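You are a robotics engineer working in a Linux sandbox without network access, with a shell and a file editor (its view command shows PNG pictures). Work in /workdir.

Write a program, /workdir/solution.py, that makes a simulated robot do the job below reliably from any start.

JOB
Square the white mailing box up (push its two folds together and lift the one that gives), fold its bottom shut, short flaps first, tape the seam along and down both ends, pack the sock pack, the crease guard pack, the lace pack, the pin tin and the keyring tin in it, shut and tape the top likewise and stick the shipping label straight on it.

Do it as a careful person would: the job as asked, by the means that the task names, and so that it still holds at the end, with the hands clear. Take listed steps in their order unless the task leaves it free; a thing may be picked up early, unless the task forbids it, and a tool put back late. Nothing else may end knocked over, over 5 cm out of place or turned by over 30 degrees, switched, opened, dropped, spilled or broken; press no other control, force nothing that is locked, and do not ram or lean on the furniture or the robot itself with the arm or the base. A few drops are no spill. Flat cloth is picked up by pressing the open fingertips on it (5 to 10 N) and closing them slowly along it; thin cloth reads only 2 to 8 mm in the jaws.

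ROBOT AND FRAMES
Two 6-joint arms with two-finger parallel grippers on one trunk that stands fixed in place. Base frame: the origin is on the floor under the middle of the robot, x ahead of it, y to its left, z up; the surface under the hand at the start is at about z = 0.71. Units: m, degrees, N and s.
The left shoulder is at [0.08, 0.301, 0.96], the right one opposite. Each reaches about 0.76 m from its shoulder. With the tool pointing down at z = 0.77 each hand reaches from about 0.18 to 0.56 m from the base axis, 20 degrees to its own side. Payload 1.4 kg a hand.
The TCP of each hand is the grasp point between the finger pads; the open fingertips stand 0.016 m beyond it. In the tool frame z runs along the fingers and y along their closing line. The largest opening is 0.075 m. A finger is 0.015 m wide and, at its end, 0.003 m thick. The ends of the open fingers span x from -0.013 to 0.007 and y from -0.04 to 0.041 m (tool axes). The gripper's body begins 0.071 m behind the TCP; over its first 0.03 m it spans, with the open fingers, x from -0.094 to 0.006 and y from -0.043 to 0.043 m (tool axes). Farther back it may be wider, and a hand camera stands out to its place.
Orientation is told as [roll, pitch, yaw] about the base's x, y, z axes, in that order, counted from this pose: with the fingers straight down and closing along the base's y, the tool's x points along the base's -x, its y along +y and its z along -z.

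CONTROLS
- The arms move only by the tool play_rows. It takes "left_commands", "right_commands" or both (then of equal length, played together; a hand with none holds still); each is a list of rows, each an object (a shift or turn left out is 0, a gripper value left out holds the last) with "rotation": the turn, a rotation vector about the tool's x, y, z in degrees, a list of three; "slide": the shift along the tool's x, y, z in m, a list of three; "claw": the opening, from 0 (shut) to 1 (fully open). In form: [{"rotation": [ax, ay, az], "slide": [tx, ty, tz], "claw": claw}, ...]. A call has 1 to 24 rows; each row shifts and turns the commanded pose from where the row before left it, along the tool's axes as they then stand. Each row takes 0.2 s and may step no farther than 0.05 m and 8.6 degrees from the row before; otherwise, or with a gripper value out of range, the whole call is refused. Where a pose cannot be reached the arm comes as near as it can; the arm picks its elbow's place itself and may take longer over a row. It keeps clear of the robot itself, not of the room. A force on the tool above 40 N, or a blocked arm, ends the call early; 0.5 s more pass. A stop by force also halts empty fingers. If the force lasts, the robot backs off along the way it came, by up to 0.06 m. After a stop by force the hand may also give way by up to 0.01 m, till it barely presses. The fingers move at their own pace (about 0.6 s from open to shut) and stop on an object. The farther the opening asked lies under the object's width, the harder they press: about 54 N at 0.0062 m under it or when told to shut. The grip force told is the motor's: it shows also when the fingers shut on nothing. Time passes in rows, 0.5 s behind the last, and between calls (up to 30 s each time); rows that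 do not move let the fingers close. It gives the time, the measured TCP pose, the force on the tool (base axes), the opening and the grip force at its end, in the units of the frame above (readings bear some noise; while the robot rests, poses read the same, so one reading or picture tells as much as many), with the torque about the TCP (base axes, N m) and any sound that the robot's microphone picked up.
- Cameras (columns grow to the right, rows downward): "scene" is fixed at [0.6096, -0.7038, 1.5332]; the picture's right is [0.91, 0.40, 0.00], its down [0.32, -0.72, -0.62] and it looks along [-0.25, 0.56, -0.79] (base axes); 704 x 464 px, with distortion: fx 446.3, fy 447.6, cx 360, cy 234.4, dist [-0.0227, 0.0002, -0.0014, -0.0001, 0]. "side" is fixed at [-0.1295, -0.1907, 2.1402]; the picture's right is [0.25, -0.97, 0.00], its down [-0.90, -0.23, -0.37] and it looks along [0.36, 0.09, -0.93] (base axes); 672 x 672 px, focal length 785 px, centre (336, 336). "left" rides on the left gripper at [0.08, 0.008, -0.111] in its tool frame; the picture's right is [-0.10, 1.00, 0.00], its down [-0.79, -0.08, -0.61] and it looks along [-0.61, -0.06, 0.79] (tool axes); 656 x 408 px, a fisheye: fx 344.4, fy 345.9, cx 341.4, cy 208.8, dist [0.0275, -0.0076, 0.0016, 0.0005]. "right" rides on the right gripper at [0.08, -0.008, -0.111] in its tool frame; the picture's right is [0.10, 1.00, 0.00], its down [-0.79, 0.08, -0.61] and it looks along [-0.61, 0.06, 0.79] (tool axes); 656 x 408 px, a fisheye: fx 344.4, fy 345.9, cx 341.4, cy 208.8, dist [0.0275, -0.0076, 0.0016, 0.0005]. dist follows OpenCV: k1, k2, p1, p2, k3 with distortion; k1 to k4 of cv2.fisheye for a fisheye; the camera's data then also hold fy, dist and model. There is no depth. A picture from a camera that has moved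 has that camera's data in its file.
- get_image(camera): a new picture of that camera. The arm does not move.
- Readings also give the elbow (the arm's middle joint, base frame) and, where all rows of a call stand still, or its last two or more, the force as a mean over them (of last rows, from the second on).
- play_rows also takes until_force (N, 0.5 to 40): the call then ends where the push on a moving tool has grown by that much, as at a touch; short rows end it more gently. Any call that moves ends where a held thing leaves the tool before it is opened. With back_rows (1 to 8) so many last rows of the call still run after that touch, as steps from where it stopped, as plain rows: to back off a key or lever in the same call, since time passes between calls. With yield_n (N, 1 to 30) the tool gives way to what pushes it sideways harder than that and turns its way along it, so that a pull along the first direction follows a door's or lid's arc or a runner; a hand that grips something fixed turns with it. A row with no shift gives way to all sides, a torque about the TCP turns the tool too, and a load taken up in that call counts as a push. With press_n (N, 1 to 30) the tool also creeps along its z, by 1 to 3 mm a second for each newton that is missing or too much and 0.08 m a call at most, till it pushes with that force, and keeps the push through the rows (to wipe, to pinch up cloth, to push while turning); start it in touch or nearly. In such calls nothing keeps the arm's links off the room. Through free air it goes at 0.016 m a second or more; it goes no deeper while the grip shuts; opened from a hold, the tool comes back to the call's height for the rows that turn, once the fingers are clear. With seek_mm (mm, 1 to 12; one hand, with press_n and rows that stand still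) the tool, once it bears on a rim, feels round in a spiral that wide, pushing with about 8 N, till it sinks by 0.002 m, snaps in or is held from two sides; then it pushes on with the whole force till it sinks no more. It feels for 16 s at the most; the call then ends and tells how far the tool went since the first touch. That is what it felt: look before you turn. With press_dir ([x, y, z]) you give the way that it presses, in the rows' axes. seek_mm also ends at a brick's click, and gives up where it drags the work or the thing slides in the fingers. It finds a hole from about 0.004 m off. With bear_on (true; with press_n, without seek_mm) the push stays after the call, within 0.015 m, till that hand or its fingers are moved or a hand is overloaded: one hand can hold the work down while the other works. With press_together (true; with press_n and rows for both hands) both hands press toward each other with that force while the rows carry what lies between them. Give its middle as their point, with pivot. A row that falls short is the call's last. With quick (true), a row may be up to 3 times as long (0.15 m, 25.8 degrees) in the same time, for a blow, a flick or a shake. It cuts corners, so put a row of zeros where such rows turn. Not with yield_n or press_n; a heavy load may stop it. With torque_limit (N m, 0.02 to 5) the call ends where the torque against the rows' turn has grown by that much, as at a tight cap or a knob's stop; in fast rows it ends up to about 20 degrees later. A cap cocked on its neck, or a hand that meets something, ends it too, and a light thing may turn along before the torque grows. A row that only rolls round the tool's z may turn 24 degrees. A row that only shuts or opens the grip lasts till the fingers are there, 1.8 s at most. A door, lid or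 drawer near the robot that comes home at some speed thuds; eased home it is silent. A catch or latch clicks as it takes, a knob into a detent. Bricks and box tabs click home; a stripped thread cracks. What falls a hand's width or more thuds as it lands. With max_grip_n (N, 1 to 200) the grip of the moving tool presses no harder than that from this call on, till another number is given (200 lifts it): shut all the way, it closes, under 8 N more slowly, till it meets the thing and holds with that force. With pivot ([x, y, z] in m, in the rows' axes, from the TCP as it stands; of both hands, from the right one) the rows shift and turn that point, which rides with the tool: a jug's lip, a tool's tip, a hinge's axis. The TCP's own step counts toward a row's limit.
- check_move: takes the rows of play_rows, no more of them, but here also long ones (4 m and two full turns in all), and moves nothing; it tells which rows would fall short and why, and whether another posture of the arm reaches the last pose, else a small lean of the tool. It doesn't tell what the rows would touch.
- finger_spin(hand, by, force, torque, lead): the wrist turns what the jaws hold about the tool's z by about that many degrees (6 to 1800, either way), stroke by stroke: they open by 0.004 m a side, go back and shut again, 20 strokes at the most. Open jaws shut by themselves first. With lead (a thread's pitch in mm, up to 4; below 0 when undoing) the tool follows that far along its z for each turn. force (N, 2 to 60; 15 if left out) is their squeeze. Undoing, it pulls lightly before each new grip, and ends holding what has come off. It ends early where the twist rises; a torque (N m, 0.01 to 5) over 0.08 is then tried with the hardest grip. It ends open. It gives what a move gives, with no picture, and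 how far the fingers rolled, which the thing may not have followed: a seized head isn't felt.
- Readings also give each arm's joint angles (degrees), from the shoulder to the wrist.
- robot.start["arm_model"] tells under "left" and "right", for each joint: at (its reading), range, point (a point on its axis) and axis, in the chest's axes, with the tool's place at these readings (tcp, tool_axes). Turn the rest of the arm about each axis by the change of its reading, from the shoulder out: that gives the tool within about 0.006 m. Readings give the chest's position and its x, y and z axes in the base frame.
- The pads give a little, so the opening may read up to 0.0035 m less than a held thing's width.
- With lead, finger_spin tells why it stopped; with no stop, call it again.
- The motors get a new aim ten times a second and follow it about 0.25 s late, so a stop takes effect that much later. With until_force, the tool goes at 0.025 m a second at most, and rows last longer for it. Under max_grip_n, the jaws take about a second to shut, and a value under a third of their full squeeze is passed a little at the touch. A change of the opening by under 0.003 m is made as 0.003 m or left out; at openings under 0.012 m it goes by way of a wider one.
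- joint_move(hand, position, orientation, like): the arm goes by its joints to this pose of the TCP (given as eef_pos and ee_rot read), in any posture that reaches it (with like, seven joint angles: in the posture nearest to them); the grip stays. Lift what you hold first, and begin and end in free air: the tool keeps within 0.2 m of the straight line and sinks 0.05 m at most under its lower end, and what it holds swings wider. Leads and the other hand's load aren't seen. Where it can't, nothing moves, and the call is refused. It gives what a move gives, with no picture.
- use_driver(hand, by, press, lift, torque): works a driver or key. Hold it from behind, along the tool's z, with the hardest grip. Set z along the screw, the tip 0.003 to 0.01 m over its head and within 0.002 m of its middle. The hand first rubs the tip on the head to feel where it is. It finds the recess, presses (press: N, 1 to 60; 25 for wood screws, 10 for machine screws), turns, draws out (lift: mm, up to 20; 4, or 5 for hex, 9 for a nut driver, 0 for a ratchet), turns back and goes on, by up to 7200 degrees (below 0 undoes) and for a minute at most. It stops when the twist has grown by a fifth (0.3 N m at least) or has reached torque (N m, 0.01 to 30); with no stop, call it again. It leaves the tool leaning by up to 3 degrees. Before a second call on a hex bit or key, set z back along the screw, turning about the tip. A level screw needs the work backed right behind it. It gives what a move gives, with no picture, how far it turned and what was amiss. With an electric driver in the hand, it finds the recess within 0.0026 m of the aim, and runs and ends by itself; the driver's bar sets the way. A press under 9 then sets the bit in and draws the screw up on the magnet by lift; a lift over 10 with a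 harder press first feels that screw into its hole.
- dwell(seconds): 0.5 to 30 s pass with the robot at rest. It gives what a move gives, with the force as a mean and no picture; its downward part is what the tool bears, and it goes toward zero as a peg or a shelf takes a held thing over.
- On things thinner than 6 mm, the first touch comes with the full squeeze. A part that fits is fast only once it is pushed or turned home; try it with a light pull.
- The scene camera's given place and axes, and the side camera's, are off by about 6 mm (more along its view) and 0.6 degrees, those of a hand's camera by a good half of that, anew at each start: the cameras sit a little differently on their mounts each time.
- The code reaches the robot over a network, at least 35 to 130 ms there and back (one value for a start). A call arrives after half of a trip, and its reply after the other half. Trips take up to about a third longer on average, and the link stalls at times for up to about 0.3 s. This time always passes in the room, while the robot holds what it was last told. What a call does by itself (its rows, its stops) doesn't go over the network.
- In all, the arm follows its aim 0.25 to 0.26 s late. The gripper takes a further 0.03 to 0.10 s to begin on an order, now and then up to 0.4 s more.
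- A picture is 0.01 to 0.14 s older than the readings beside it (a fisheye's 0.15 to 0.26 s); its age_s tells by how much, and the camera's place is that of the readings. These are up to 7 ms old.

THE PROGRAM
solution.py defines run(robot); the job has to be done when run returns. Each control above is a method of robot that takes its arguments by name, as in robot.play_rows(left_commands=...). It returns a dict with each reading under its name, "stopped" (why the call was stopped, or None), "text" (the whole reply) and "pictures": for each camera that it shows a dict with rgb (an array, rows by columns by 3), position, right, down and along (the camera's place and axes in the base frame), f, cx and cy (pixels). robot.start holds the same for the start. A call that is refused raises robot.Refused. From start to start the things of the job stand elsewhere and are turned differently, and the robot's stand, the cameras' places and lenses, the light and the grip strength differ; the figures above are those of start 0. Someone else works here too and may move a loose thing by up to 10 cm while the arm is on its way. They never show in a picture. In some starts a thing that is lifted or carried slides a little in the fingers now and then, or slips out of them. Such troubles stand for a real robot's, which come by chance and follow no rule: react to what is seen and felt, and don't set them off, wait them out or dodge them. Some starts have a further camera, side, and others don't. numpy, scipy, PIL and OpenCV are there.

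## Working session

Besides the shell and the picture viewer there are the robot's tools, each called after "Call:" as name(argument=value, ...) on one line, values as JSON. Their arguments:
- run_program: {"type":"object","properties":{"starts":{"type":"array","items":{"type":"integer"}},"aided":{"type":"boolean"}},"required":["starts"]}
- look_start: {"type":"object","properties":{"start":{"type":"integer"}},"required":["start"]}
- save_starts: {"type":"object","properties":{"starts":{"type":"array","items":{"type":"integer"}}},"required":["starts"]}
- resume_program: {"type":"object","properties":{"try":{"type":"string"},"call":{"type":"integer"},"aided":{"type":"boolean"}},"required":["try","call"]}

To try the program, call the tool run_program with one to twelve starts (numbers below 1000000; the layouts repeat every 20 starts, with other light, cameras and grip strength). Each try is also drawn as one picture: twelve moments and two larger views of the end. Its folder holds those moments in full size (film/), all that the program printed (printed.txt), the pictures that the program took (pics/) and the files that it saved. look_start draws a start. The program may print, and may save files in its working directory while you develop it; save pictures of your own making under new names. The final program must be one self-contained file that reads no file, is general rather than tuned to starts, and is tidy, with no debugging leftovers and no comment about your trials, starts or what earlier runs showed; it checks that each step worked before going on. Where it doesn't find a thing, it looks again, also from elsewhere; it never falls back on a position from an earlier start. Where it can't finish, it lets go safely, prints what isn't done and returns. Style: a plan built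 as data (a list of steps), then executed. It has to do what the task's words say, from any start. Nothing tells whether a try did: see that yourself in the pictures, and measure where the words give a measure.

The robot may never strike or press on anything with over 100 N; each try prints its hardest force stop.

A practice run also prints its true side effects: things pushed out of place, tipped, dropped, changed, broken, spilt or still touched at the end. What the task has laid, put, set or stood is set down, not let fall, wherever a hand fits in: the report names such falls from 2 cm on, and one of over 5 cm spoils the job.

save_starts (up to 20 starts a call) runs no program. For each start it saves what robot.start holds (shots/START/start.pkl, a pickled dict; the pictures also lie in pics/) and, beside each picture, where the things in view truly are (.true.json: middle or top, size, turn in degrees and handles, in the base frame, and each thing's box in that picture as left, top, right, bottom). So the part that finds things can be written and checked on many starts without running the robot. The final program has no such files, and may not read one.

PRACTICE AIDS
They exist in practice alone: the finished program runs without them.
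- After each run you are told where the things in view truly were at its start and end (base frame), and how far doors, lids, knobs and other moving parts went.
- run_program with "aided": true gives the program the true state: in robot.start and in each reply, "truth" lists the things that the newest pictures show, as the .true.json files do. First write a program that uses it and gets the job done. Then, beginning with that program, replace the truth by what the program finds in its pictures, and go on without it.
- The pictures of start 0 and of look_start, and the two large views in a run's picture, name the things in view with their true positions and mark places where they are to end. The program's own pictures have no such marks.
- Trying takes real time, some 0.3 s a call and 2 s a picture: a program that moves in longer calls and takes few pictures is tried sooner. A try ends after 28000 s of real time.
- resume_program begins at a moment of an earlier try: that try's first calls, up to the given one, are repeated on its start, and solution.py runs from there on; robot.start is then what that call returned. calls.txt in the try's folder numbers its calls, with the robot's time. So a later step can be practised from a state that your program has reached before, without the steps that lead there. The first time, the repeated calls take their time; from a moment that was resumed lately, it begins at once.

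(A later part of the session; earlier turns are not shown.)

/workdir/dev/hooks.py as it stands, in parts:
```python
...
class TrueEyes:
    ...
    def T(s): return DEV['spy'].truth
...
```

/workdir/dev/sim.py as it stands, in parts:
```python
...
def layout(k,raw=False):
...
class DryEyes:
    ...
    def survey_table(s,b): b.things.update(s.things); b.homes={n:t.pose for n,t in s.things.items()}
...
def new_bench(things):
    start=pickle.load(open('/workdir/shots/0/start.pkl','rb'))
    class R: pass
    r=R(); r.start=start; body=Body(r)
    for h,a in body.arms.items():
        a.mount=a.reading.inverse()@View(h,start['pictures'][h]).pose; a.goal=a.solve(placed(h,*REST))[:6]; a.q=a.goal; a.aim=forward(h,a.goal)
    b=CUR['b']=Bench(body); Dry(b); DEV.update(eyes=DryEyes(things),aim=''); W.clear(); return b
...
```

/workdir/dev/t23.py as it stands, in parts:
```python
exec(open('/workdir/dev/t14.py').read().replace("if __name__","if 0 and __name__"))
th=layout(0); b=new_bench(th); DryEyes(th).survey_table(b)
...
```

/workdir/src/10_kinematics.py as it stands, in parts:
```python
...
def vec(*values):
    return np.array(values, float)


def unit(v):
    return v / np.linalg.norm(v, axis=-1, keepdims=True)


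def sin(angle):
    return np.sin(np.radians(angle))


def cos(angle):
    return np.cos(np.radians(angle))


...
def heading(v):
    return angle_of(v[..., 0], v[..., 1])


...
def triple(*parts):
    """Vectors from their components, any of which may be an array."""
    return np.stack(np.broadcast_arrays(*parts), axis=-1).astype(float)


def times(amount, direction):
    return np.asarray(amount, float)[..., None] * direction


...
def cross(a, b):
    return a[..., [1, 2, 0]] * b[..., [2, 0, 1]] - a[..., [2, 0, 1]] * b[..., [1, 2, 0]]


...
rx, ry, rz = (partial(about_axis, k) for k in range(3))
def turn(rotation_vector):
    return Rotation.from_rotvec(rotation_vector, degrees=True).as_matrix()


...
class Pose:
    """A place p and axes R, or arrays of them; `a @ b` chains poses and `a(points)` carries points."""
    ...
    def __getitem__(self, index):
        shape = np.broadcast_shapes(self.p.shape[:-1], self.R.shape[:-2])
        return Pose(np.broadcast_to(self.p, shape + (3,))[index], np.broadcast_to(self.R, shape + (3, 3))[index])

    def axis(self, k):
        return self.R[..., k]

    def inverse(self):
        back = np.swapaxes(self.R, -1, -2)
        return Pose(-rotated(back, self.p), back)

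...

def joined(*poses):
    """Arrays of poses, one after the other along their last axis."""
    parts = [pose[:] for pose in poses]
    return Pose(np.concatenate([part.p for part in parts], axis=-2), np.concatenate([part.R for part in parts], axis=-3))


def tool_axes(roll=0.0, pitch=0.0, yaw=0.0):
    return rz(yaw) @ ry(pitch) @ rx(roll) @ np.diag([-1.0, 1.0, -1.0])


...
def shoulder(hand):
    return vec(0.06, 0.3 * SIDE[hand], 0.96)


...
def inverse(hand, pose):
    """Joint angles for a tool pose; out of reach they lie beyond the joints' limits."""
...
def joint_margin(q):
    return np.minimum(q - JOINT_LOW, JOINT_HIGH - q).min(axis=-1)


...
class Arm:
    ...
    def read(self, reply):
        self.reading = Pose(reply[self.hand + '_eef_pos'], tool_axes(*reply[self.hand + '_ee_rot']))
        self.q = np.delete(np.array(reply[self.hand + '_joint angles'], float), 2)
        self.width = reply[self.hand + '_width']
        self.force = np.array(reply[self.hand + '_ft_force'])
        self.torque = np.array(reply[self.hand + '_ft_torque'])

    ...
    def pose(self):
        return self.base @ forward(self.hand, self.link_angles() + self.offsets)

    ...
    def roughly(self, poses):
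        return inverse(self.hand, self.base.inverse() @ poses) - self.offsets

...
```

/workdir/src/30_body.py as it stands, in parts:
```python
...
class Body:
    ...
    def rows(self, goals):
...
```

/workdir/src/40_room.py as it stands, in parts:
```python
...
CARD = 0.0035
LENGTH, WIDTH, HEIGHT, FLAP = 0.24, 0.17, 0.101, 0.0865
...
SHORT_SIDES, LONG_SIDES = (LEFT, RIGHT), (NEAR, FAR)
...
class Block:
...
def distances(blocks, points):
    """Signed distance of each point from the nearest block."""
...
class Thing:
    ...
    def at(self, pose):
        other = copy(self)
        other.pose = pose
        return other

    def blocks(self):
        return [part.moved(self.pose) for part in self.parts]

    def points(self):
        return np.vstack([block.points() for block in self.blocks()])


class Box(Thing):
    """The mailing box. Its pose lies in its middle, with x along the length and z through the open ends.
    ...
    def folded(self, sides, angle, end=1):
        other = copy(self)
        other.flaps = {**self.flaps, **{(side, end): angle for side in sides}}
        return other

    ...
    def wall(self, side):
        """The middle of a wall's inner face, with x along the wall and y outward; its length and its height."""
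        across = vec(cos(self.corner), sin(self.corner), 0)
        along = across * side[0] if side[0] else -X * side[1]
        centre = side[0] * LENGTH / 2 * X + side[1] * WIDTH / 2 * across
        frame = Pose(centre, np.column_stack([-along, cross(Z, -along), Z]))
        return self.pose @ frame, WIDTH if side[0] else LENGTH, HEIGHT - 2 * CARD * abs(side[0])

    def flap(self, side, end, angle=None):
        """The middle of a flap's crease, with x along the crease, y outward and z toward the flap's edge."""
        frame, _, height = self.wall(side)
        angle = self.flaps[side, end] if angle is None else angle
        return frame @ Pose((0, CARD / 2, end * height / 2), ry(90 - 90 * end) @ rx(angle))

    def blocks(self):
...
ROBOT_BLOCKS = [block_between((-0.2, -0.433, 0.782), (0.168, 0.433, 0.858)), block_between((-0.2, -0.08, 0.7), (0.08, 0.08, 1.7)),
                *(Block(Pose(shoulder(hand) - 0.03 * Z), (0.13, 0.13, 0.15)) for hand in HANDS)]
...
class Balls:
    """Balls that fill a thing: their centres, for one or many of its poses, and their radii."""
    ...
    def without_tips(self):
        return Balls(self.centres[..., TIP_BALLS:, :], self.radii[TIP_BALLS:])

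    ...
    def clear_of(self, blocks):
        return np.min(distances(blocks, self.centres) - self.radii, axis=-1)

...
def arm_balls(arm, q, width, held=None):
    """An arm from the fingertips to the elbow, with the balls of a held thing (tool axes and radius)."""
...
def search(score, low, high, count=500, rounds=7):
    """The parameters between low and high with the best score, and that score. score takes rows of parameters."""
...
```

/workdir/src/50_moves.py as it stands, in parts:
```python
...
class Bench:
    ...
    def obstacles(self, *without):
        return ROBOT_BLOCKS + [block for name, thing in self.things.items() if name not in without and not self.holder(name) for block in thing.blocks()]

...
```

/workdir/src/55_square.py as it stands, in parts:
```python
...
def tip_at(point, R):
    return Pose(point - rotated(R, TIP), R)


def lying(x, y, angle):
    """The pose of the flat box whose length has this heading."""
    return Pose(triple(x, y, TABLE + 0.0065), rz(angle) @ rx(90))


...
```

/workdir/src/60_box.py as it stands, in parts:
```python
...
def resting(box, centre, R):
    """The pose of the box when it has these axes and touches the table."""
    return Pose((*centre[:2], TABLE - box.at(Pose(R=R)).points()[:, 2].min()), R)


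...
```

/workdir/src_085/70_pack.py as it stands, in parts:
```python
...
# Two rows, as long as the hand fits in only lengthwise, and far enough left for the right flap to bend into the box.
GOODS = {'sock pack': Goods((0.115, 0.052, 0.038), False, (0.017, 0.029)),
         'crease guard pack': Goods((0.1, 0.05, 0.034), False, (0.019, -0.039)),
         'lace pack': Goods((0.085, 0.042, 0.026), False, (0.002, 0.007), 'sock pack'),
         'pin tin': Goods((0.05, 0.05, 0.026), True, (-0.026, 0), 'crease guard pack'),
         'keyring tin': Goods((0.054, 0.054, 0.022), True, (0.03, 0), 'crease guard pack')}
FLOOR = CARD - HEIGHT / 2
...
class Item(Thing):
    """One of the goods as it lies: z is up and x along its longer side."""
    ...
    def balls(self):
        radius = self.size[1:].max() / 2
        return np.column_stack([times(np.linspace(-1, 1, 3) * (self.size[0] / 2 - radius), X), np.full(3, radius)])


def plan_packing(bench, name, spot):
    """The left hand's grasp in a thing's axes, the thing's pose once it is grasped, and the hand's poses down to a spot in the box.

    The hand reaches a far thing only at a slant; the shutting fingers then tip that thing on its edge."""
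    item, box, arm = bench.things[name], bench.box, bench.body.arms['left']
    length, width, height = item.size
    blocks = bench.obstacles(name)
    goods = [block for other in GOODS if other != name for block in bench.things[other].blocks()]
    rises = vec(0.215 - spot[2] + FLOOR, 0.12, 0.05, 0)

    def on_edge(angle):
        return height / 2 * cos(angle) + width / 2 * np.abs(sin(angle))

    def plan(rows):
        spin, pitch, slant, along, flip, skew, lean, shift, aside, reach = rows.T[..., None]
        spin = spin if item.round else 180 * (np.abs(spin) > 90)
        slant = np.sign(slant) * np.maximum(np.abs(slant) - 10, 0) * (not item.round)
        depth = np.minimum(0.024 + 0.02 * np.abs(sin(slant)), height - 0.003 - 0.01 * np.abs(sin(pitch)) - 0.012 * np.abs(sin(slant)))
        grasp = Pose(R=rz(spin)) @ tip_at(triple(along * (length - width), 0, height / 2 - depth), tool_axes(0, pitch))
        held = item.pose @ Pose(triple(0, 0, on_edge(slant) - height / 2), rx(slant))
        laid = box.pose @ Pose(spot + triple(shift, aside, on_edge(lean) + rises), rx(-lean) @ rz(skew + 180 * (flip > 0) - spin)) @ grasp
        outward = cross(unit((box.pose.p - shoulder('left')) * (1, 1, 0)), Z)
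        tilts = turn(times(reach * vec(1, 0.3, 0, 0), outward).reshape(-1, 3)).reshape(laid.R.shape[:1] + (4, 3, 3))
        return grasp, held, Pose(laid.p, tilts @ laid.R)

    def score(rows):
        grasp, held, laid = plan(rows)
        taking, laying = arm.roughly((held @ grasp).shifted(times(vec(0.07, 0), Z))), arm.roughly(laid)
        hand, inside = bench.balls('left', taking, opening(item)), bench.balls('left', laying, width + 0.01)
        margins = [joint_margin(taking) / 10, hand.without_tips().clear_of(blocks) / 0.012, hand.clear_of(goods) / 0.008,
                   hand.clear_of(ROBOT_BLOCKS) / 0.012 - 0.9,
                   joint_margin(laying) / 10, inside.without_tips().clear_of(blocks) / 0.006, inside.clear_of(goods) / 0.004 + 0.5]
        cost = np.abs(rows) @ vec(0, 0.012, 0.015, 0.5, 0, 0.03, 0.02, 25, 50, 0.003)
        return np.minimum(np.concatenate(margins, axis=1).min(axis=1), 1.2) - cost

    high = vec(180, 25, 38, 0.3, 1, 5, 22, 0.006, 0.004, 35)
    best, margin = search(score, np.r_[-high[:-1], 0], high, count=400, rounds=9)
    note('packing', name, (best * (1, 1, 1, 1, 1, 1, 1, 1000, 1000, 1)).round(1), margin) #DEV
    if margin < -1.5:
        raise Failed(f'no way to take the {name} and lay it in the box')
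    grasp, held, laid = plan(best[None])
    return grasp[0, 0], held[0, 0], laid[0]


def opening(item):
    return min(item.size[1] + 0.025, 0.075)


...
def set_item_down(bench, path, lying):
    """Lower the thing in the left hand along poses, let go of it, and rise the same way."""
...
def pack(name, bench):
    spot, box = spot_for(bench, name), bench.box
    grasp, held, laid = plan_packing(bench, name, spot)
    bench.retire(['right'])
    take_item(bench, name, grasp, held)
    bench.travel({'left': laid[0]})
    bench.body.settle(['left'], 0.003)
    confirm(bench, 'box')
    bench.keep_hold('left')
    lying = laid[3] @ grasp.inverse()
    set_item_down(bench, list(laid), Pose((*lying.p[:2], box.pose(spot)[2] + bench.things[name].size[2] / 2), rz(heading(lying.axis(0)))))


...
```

```bash
cd /workdir && grep -n "joined(" src/*.py; python3 - <<'E'
def sub(f,a,b):
    s=open(f).read(); assert s.count(a)==1,(f,a,s.count(a)); open(f,'w').write(s.replace(a,b))
s=open('src/10_kinematics.py').read(); a=s.index('def joined'); z=s.index('def tool_axes')
s=s[:a]+'''def stacked(poses):
    return Pose([pose.p for pose in poses], np.array([pose.R for pose in poses]))


'''+s[z:]; open('src/10_kinematics.py','w').write(s)
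sub('src/40_room.py','''    def blocks(self):
        out = []
        for side in SHORT_SIDES + LONG_SIDES:
            frame, length, height = self.wall(side)
            out.append(Block(frame @ Pose(CARD / 2 * Y), (length, CARD, height)))
            out += [Block(self.flap(side, end) @ Pose(FLAP / 2 * Z), (length, CARD, FLAP)) for end in (-1, 1)]
''','''    def blocks(self, thick=CARD):
        """The walls and flaps, thickened outward if wanted."""
        out = []
        for side in SHORT_SIDES + LONG_SIDES:
            frame, length, height = self.wall(side)
            out.append(Block(frame @ Pose(thick / 2 * Y), (length, thick, height)))
            out += [Block(self.flap(side, end) @ Pose((0, (thick - CARD) / 2, FLAP / 2)), (length, thick, FLAP)) for end in (-1, 1)]
''')
E
cat dev/t18.py
cat > dev/t25.py <<'E'
exec(open('/workdir/dev/sim.py').read())
# best room (mm) for laying an item at a given y, with breakdown
th=layout(0); b=new_bench(th); DryEyes(th).survey_table(b); arm=b.body.arms['left']
def room(name,x,y,yaw,py,px=.017,rise=0,lmax=22,others=()):
    box=Box(Pose()).folded(SHORT_SIDES+LONG_SIDES,90.,-1); box=box.at(resting(box,(x,y,0),rz(yaw))); walls=[k for i,k in enumerate(box.blocks(.1)) if i%3!=1]
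    length,width,height=GOODS[name].size; spot=vec(px,py,FLOOR+rise); rises=vec(.215-rise,.12,.05,0); goods=[Item(box.pose@Pose((.017,yy,FLOOR+.019)),(.115,.052,.038),0).blocks()[0] for yy in others]
    def plan(rows):
        pitch,along,flip,skew,lean,shift,reach=rows.T[...,None]
        depth=np.minimum(.02,height-.003-.01*np.abs(sin(pitch))); grasp=tip_at(triple(along*(length-width),0,height/2-depth),tool_axes(0,pitch))
        laid=box.pose@Pose(spot+triple(shift,0,height/2*cos(lean)+width/2*np.abs(sin(lean))+rises),rx(-lean)@rz(skew+180*(flip>0)))@grasp
        outward=cross(unit((box.pose.p-shoulder('left'))*(1,1,0)),Z); tilts=turn(times(reach*vec(1,.3,0,0),outward).reshape(-1,3)).reshape(laid.R.shape[:1]+(4,3,3))
        return Pose(laid.p,tilts@laid.R)
    def parts(rows):
        q=arm.roughly(plan(rows)); B=arm_balls(arm,q,width+.01); return q,B,np.minimum(distances(walls,B.centres)+np.r_[[.006]*8,[0]*(len(B.radii)-8)],distances(goods,B.centres)+.006)-B.radii
    def score(rows):
        q,B,d=parts(rows); return np.minimum(d.min(axis=(1,2)),joint_margin(q).min(axis=1)/1000)-np.abs(rows)@vec(2e-5,0,0,1e-4,5e-5,0,1e-5)
    hi=vec(25,.3,1,5,lmax,.008,35); best,s=search(score,np.r_[-hi[:-1],0],hi,count=300,rounds=9); q,B,d=parts(best[None]); m=d[0].min(axis=0)
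    return '%4.1f j%.0f %s %s'%(d.min()*1000,joint_margin(q).min(),np.argsort(m)[:3],(best*(1,10,1,1,1,1000,1)).round().astype(int))
if __name__=='__main__':
  for x,y,yaw in (.365,0,90),(.365,-.045,88),(.415,0,90):
    for py in .0,.029,.04,.05: print(x,y,'sock',py,room('sock pack',x,y,yaw,py),'| far',room('sock pack',x,y,yaw,-py))
    for py in .015,.025,.035: print(x,y,'crease',-py,room('crease guard pack',x,y,yaw,-py,others=[.05]),'| near',room('crease guard pack',x,y,yaw,py,others=[-.05]))
E
python3 dev/t25.py | sed 's/  */ /g'
```

```text
src/10_kinematics.py:135:def joined(*poses):
exec(open('/workdir/dev/sim.py').read())
def note(*a,**k):
    if a[0]=='packing': OUT.append('%s[%s] %.1f'%(a[1].split()[0],' '.join('%.0f'%v for v in a[2][[1,2,6,9]]),a[3]))
for k in map(int,sys.argv[1:]):
    th=layout(k); b=new_bench(th); DryEyes(th).survey_table(b); box=Box(Pose()).folded(SHORT_SIDES+LONG_SIDES,90.,-1); s=work_spot(b,box); b.box=box.at(resting(box,s.p,s.R))
    dry_job(th,'pack the sock','pack the keyring',b); print(k,' '.join(o.replace('pack the ','') for o in OUT),flush=True)
0.365 0 sock 0.0 12.0 j35 [30 31 16] [-6 3 0 2 9 -8 13] | far 12.0 j35 [30 31 16] [-6 3 0 2 9 -8 13]
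0.365 0 sock 0.029 6.0 j21 [16 31 30] [-8 3 0 0 -9 -8 13] | far 13.7 j46 [30 31 13] [-5 3 1 5 17 -8 15]
0.365 0 sock 0.04 1.2 j2 [31 16 14] [ -5 3 1 0 -13 -5 6] | far 13.3 j58 [31 30 11] [-5 3 0 2 22 -8 34]
0.365 0 sock 0.05 -2.6 j17 [16 14 12] [ 0 2 1 0 -17 2 27] | far 5.4 j54 [11 31 17] [-1 3 0 -5 22 1 23]
0.365 0 crease -0.015 3.6 j27 [ 6 31 30] [-8 3 1 5 4 -8 9] | near 5.1 j39 [ 7 16 14] [-4 3 1 0 3 -8 20]
0.365 0 crease -0.025 11.1 j25 [30 31 6] [-4 3 0 5 15 -8 4] | near 6.4 j34 [30 16 31] [-4 3 0 1 -6 -4 34]
0.365 0 crease -0.035 11.0 j22 [31 30 13] [-4 3 0 2 18 -8 1] | near 3.3 j16 [31 16 14] [ -6 3 0 1 -11 -8 12]
0.365 -0.045 sock 0.0 11.8 j29 [30 31 16] [-6 3 1 3 10 -8 11] | far 11.8 j29 [30 31 16] [-6 3 1 3 10 -8 11]
0.365 -0.045 sock 0.029 6.4 j27 [30 16 31] [-8 3 1 3 -9 -8 23] | far 13.0 j29 [31 30 13] [-5 3 1 3 18 -8 8]
0.365 -0.045 sock 0.04 1.5 j17 [16 31 14] [ -4 3 1 0 -13 0 24] | far 12.8 j29 [31 30 11] [-5 3 1 0 21 -8 5]
0.365 -0.045 sock 0.05 -2.2 j4 [12 14 16] [ 2 -1 1 0 -18 -7 17] | far 5.3 j49 [11 31 17] [-1 3 0 -5 22 1 26]
0.365 -0.045 crease -0.015 3.6 j21 [ 6 31 30] [-8 3 1 4 3 -8 9] | near 5.1 j6 [ 7 31 16] [-3 3 1 1 3 -2 3]
0.365 -0.045 crease -0.025 10.5 j20 [31 30 13] [-5 3 1 4 13 -8 6] | near 6.3 j15 [30 16 31] [-5 3 0 1 -6 -5 12]
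0.365 -0.045 crease -0.035 10.2 j36 [30 31 17] [-5 3 0 -3 15 -8 13] | near 3.7 j21 [16 31 14] [ -3 3 1 0 -11 -1 26]
0.415 0 sock 0.0 13.3 j37 [31 30 16] [-5 3 1 4 9 -8 17] | far 13.3 j37 [31 30 16] [-5 3 1 4 9 -8 17]
0.415 0 sock 0.029 4.8 j15 [16 31 14] [-7 3 0 0 -8 -5 13] | far 13.9 j38 [30 31 17] [-5 3 1 -2 15 -8 14]
0.415 0 sock 0.04 -0.0 j1 [16 31 14] [ 0 3 0 0 -12 5 13] | far 13.7 j33 [11 31 30] [-4 3 1 0 22 -7 7]
0.415 0 sock 0.05 -3.5 j-3 [12 14 31] [ 3 0 1 1 -17 -8 15] | far 5.4 j39 [11 31 17] [-1 3 1 -5 22 -3 11]
0.415 0 crease -0.015 3.3 j18 [ 6 31 30] [-8 3 1 4 4 -8 7] | near 5.1 j7 [ 7 16 14] [-2 3 1 0 3 0 4]
0.415 0 crease -0.025 11.5 j30 [31 6 30] [-4 3 1 2 11 -8 12] | near 5.8 j20 [31 30 16] [-1 3 1 2 -5 3 17]
0.415 0 crease -0.035 12.0 j46 [30 31 10] [-4 3 0 0 17 -8 19] | near 2.2 j17 [16 14 12] [ 0 3 0 0 -10 5 26]
```

```bash
cd /workdir && python3 - <<'E'
def sub(f,a,b):
    s=open(f).read(); assert s.count(a)==1,(f,a,s.count(a)); open(f,'w').write(s.replace(a,b))
f='src/70_pack.py'
sub(f,"False, (0.017, 0.029))","False, (0.012, -0.04))")
sub(f,"False, (0.019, -0.039))","False, (0.016, 0.022))")
sub(f,"(0.002, 0.007), 'sock pack')","(0.002, 0.006), 'sock pack')")
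sub(f,"(-0.026, 0), 'crease","(-0.026, 0.002), 'crease")
sub(f,"(0.03, 0), 'crease","(0.03, 0.002), 'crease")
sub(f,"    blocks = bench.obstacles(name)\n","    blocks, walls = bench.obstacles(name), box.blocks(0.08)\n")
sub(f,"np.minimum(0.024 + 0.02","np.minimum(0.022 + 0.02")
sub(f,"""        hand, inside = bench.balls('left', taking, opening(item)), bench.balls('left', laying, width + 0.01)
""","""        hand, inside = bench.balls('left', taking, opening(item)), bench.balls('left', laying, width + 0.004)
        thing = Balls((laid[:, 3:] @ grasp.inverse())[..., None](item.balls()[:, :3]), np.full(3, width / 2))
""")
sub(f,"""joint_margin(laying) / 10, inside.without_tips().clear_of(blocks) / 0.006, inside.clear_of(goods) / 0.004 + 0.5]
        cost = np.abs(rows) @ vec(0, 0.012, 0.015, 0.5, 0, 0.03, 0.02, 25, 50, 0.003)""","""joint_margin(laying) / 10, inside.without_tips().clear_of(walls) / 0.009, inside.clear_of(ROBOT_BLOCKS) / 0.012 - 0.9,
                   inside.clear_of(goods) / 0.006 + 0.5, thing.clear_of(beside) / 0.006]
        cost = np.abs(rows) @ vec(0, 0.008, 0.015, 0.3, 0, 0.02, 0.008 if spot[2] == FLOOR else 0.02, 25, 25, 0.003)""")
sub(f,"    rises = vec(","    beside = [block for block in goods if box.pose.inverse()(block.pose.p)[2] > spot[2]]\n    rises = vec(")
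sub(f,"high = vec(180, 25, 38, 0.3, 1, 5, 22, 0.006, 0.004, 35)","high = vec(180, 25, 38, 0.3, 1, 5, 22, 0.008, 0.01, 35)")
sub(f,"    lying = laid[3] @ grasp.inverse()\n    set_item_down(bench, list(laid), Pose((*lying.p[:2], box.pose(spot)[2] + bench.things[name].size[2] / 2), rz(heading(lying.axis(0)))))",
"    lying, height = laid[3] @ grasp.inverse(), bench.things[name].size[2]\n    set_item_down(bench, list(laid), Pose((*lying((0, 0, -height / 2))[:2], box.pose(spot)[2] + height / 2), rz(heading(lying.axis(0)))))")
s=open('src/10_kinematics.py').read()
s=s.replace("""        return Pose(np.broadcast_to(self.p, shape + (3,))[index], np.broadcast_to(self.R, shape + (3, 3))[index])""","""        return Pose(np.broadcast_to(self.p, shape + (3,))[index], np.broadcast_to(self.R, shape + (3, 3))[index])""")
sub(f,"(laid[:, 3:] @ grasp.inverse())[..., None](item.balls()[:, :3])","(laid[:, 3:] @ grasp.inverse())(item.balls()[:, :3])[:, None]")
E
sed -i "s/a\[2\]\[\[1,2,6,9\]\]/a[2][[1,2,6,7,8,9]]/" dev/t18.py; time python3 dev/t18.py 0 3 5 7 12 17 18
```

```text
0 sock[-3 -0 18 -0 -0 29] 0.8 crease[-3 0 -2 -0 -0 14] 0.4 lace[3 -0 14 -0 3 20] 0.7 pin[-3 -0 -6 0 -0 8] 0.9 keyring[12 -0 -0 -3 -4 2] -0.4 keyring tin: jl -0
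3 sock[-2 -0 18 0 0 31] 0.9 crease[-5 0 -4 -6 -0 15] 0.5 lace[0 -0 13 -0 3 12] 0.7 pin[-3 -0 -6 0 -0 25] 0.8 keyring[11 -0 -0 -2 -1 24] -0.1
5 sock[-4 -0 18 -0 0 24] 0.8 crease[-4 -0 0 -1 0 20] 0.3 lace[0 0 13 -0 2 3] 0.7 pin[0 -0 -2 -0 0 32] -0.2 keyring[11 0 -0 -4 -0 15] -0.4
7 sock[-4 -0 19 0 -0 14] 0.6 crease[-5 -0 -1 -4 0 17] 0.4 crease guard pack: jl -0 lace[0 -0 14 -0 2 23] 0.7 pin[-7 0 -4 1 -2 15] 0.8 keyring[12 -0 -0 0 -1 15] -0.3 keyring tin: jl 1
12 sock[-5 -0 14 -0 8 24] 0.6 crease[-0 -0 -0 -2 3 5] 0.0 lace[1 -13 8 -0 1 31] 0.6 pin[-4 0 -12 1 6 34] 0.4 keyring[12 -0 -2 -1 -1 12] -0.4
17 sock[-2 16 20 -3 0 16] 0.5 crease[-1 -0 -2 0 -0 9] 0.4 lace[3 -0 14 0 3 8] 0.8 pin[-2 0 -6 2 -0 17] 0.8 keyring[13 0 1 -2 -3 11] -0.2
18 sock[-3 -0 15 0 4 32] 0.7 crease[-4 0 -3 -2 3 15] 0.3 lace[2 -0 9 -1 4 33] 0.7 pin[-4 -0 -11 0 4 21] 0.5 keyring[12 0 -2 -0 -1 15] -0.3
real	2m42.900s
user	2m19.123s
sys	0m23.507s
```

```bash
cd /workdir && cat > /tmp/b11.py <<'E'
exec(open('/workdir/dev/t25.py').read().replace("if __name__","if 0 and __name__"))
for x,y,yaw in (.365,0,90),(.365,-.045,88),(.415,0,90):
    for px in -.046,-.012,.012,.046: print(x,y,px,room('keyring tin',x,y,yaw,.022,px,.034,lmax=12),'|',room('keyring tin',x,y,yaw,-.04,px,.038,lmax=12))
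    print('crease',room('crease guard pack',x,y,yaw,.02,-.016),'sock',room('sock pack',x,y,yaw,-.04,-.012))
E
python3 /tmp/b11.py | sed 's/  */ /g'
```

```text
0.365 0 -0.046 16.1 j16 [16 31 14] [-25 2 0 -2 -12 -8 2] | -0.4 j40 [17 15 13] [-25 -1 1 5 12 1 0]
0.365 0 -0.012 12.6 j18 [31 16 30] [ -9 2 1 -1 -10 -5 11] | -1.4 j-1 [17 31 15] [ 8 -1 0 -5 12 4 2]
0.365 0 0.012 9.6 j18 [30 31 12] [ 0 2 1 0 -8 -8 18] | -1.3 j-0 [17 31 15] [ 9 1 0 -5 12 -1 0]
0.365 0 0.046 0.5 j8 [30 31 16] [10 -1 0 0 0 -8 8] | -0.9 j1 [17 31 15] [14 3 0 -5 12 -6 0]
crease 10.8 j44 [16 31 14] [-15 2 1 0 -5 -4 29] sock 13.8 j31 [11 31 17] [-7 2 0 -1 22 7 2]
0.365 -0.045 -0.046 16.8 j18 [16 31 14] [-25 3 0 -4 -12 -8 5] | -0.4 j35 [17 15 13] [-25 -1 1 5 12 0 0]
0.365 -0.045 -0.012 12.7 j19 [16 31 30] [ -8 2 1 -1 -10 -4 25] | -1.4 j6 [17 31 15] [ 8 0 0 -5 12 5 12]
0.365 -0.045 0.012 9.3 j10 [30 31 16] [ 0 -1 1 0 -8 -8 17] | -1.3 j-0 [17 31 15] [ 9 2 1 -5 12 -4 6]
0.365 -0.045 0.046 0.1 j13 [30 31 12] [10 3 1 0 -2 -8 24] | -0.9 j1 [17 31 15] [14 1 1 -5 12 -4 5]
crease 11.5 j15 [31 16 14] [-18 3 1 0 -6 -7 4] sock 14.5 j40 [11 31 17] [-9 3 0 -5 22 8 9]
0.415 0 -0.046 14.6 j17 [16 31 14] [-25 -1 1 0 -12 -4 6] | -0.4 j33 [17 15 13] [-25 -1 1 5 12 1 0]
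0.415 0 -0.012 11.8 j16 [16 30 31] [-11 0 0 3 -10 -8 16] | -1.2 j31 [13 15 30] [-18 1 1 4 12 -8 2]
0.415 0 0.012 8.9 j9 [16 31 14] [ 0 -1 1 0 -7 -8 16] | -1.2 j-1 [17 31 15] [10 -2 1 -5 12 0 5]
0.415 0 0.046 1.9 j3 [30 31 16] [11 0 1 2 -2 -8 10] | -0.8 j4 [17 31 15] [15 0 1 -5 12 -4 6]
crease 10.0 j35 [16 31 14] [-17 3 0 0 -5 -8 17] sock 14.4 j44 [19 11 31] [-8 3 0 -4 22 4 10]
```

```bash
cd /workdir; ls; wc -l src/*.py dev/*.py; ls runs | tail -5
```

```text
dev
pics
runs
shots
solution.py
src
src_085
src_v1
src_v2
start0
state
tools
view
   285 src/10_kinematics.py
   214 src/20_cameras.py
   210 src/30_body.py
   180 src/40_room.py
   168 src/50_moves.py
    47 src/52_sight.py
     9 src/53_find.py
   207 src/55_square.py
   149 src/60_box.py
   139 src/62_flaps.py
   215 src/65_tape.py
   147 src/70_pack.py
    75 src/75_label.py
   106 src/90_plan.py
    12 dev/a1.py
    10 dev/a10.py
    13 dev/a2.py
    13 dev/a3.py
    13 dev/a4.py
    31 dev/a5.py
    14 dev/a6.py
    30 dev/a7.py
    40 dev/a8.py
    25 dev/a9.py
    10 dev/b1.py
    18 dev/b2.py
     8 dev/b3.py
    20 dev/b4.py
    11 dev/c1.py
    13 dev/c2.py
     8 dev/c3.py
    30 dev/cam.py
    18 dev/e1.py
    22 dev/e2.py
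     5 dev/env.py
     1 dev/full.py
   189 dev/hooks.py
   235 dev/hooks_v2.py
    16 dev/k1.py
    10 dev/k2.py
    15 dev/k3.py
    18 dev/k4.py
    47 dev/kin.py
     6 dev/l1.py
     8 dev/layouts.py
    32 dev/lib0.py
    36 dev/lib1.py
    33 dev/looks.py
    25 dev/ortho.py
    63 dev/sfm.py
    96 dev/sim.py
     2 dev/t1.py
     5 dev/t10.py
    29 dev/t11.py
     4 dev/t12.py
     9 dev/t13.py
    16 dev/t14.py
    20 dev/t15.py
    15 dev/t16.py
     9 dev/t17.py
     6 dev/t18.py
     4 dev/t2.py
    22 dev/t20.py
    15 dev/t21.py
    14 dev/t22.py
    17 dev/t23.py
    12 dev/t24.py
    22 dev/t25.py
    19 dev/t3.py
     7 dev/t4.py
    31 dev/t5.py
    11 dev/t6.py
     7 dev/t7.py
    12 dev/t8.py
    15 dev/t9.py
    16 dev/x1.py
    31 dev/x10.py
    18 dev/x11.py
     7 dev/x12.py
    38 dev/x13.py
    19 dev/x14.py
     4 dev/x15.py
     5 dev/x16.py
     5 dev/x17.py
     8 dev/x18.py
    16 dev/x19.py
    26 dev/x2.py
    13 dev/x20.py
    22 dev/x21.py
    36 dev/x22.py
    29 dev/x23.py
    29 dev/x24.py
     8 dev/x25.py
     9 dev/x26.py
     8 dev/x27.py
    10 dev/x28.py
    12 dev/x29.py
    25 dev/x3.py
    17 dev/x30.py
    23 dev/x31.py
     6 dev/x32.py
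     3 dev/x33.py
    17 dev/x4.py
    13 dev/x40.py
    13 dev/x5.py
    27 dev/x6.py
     6 dev/x7.py
    29 dev/x8.py
    18 dev/x9.py
  4234 total
085_start110
085_start112
085_start113
085_start115
085_start117
```

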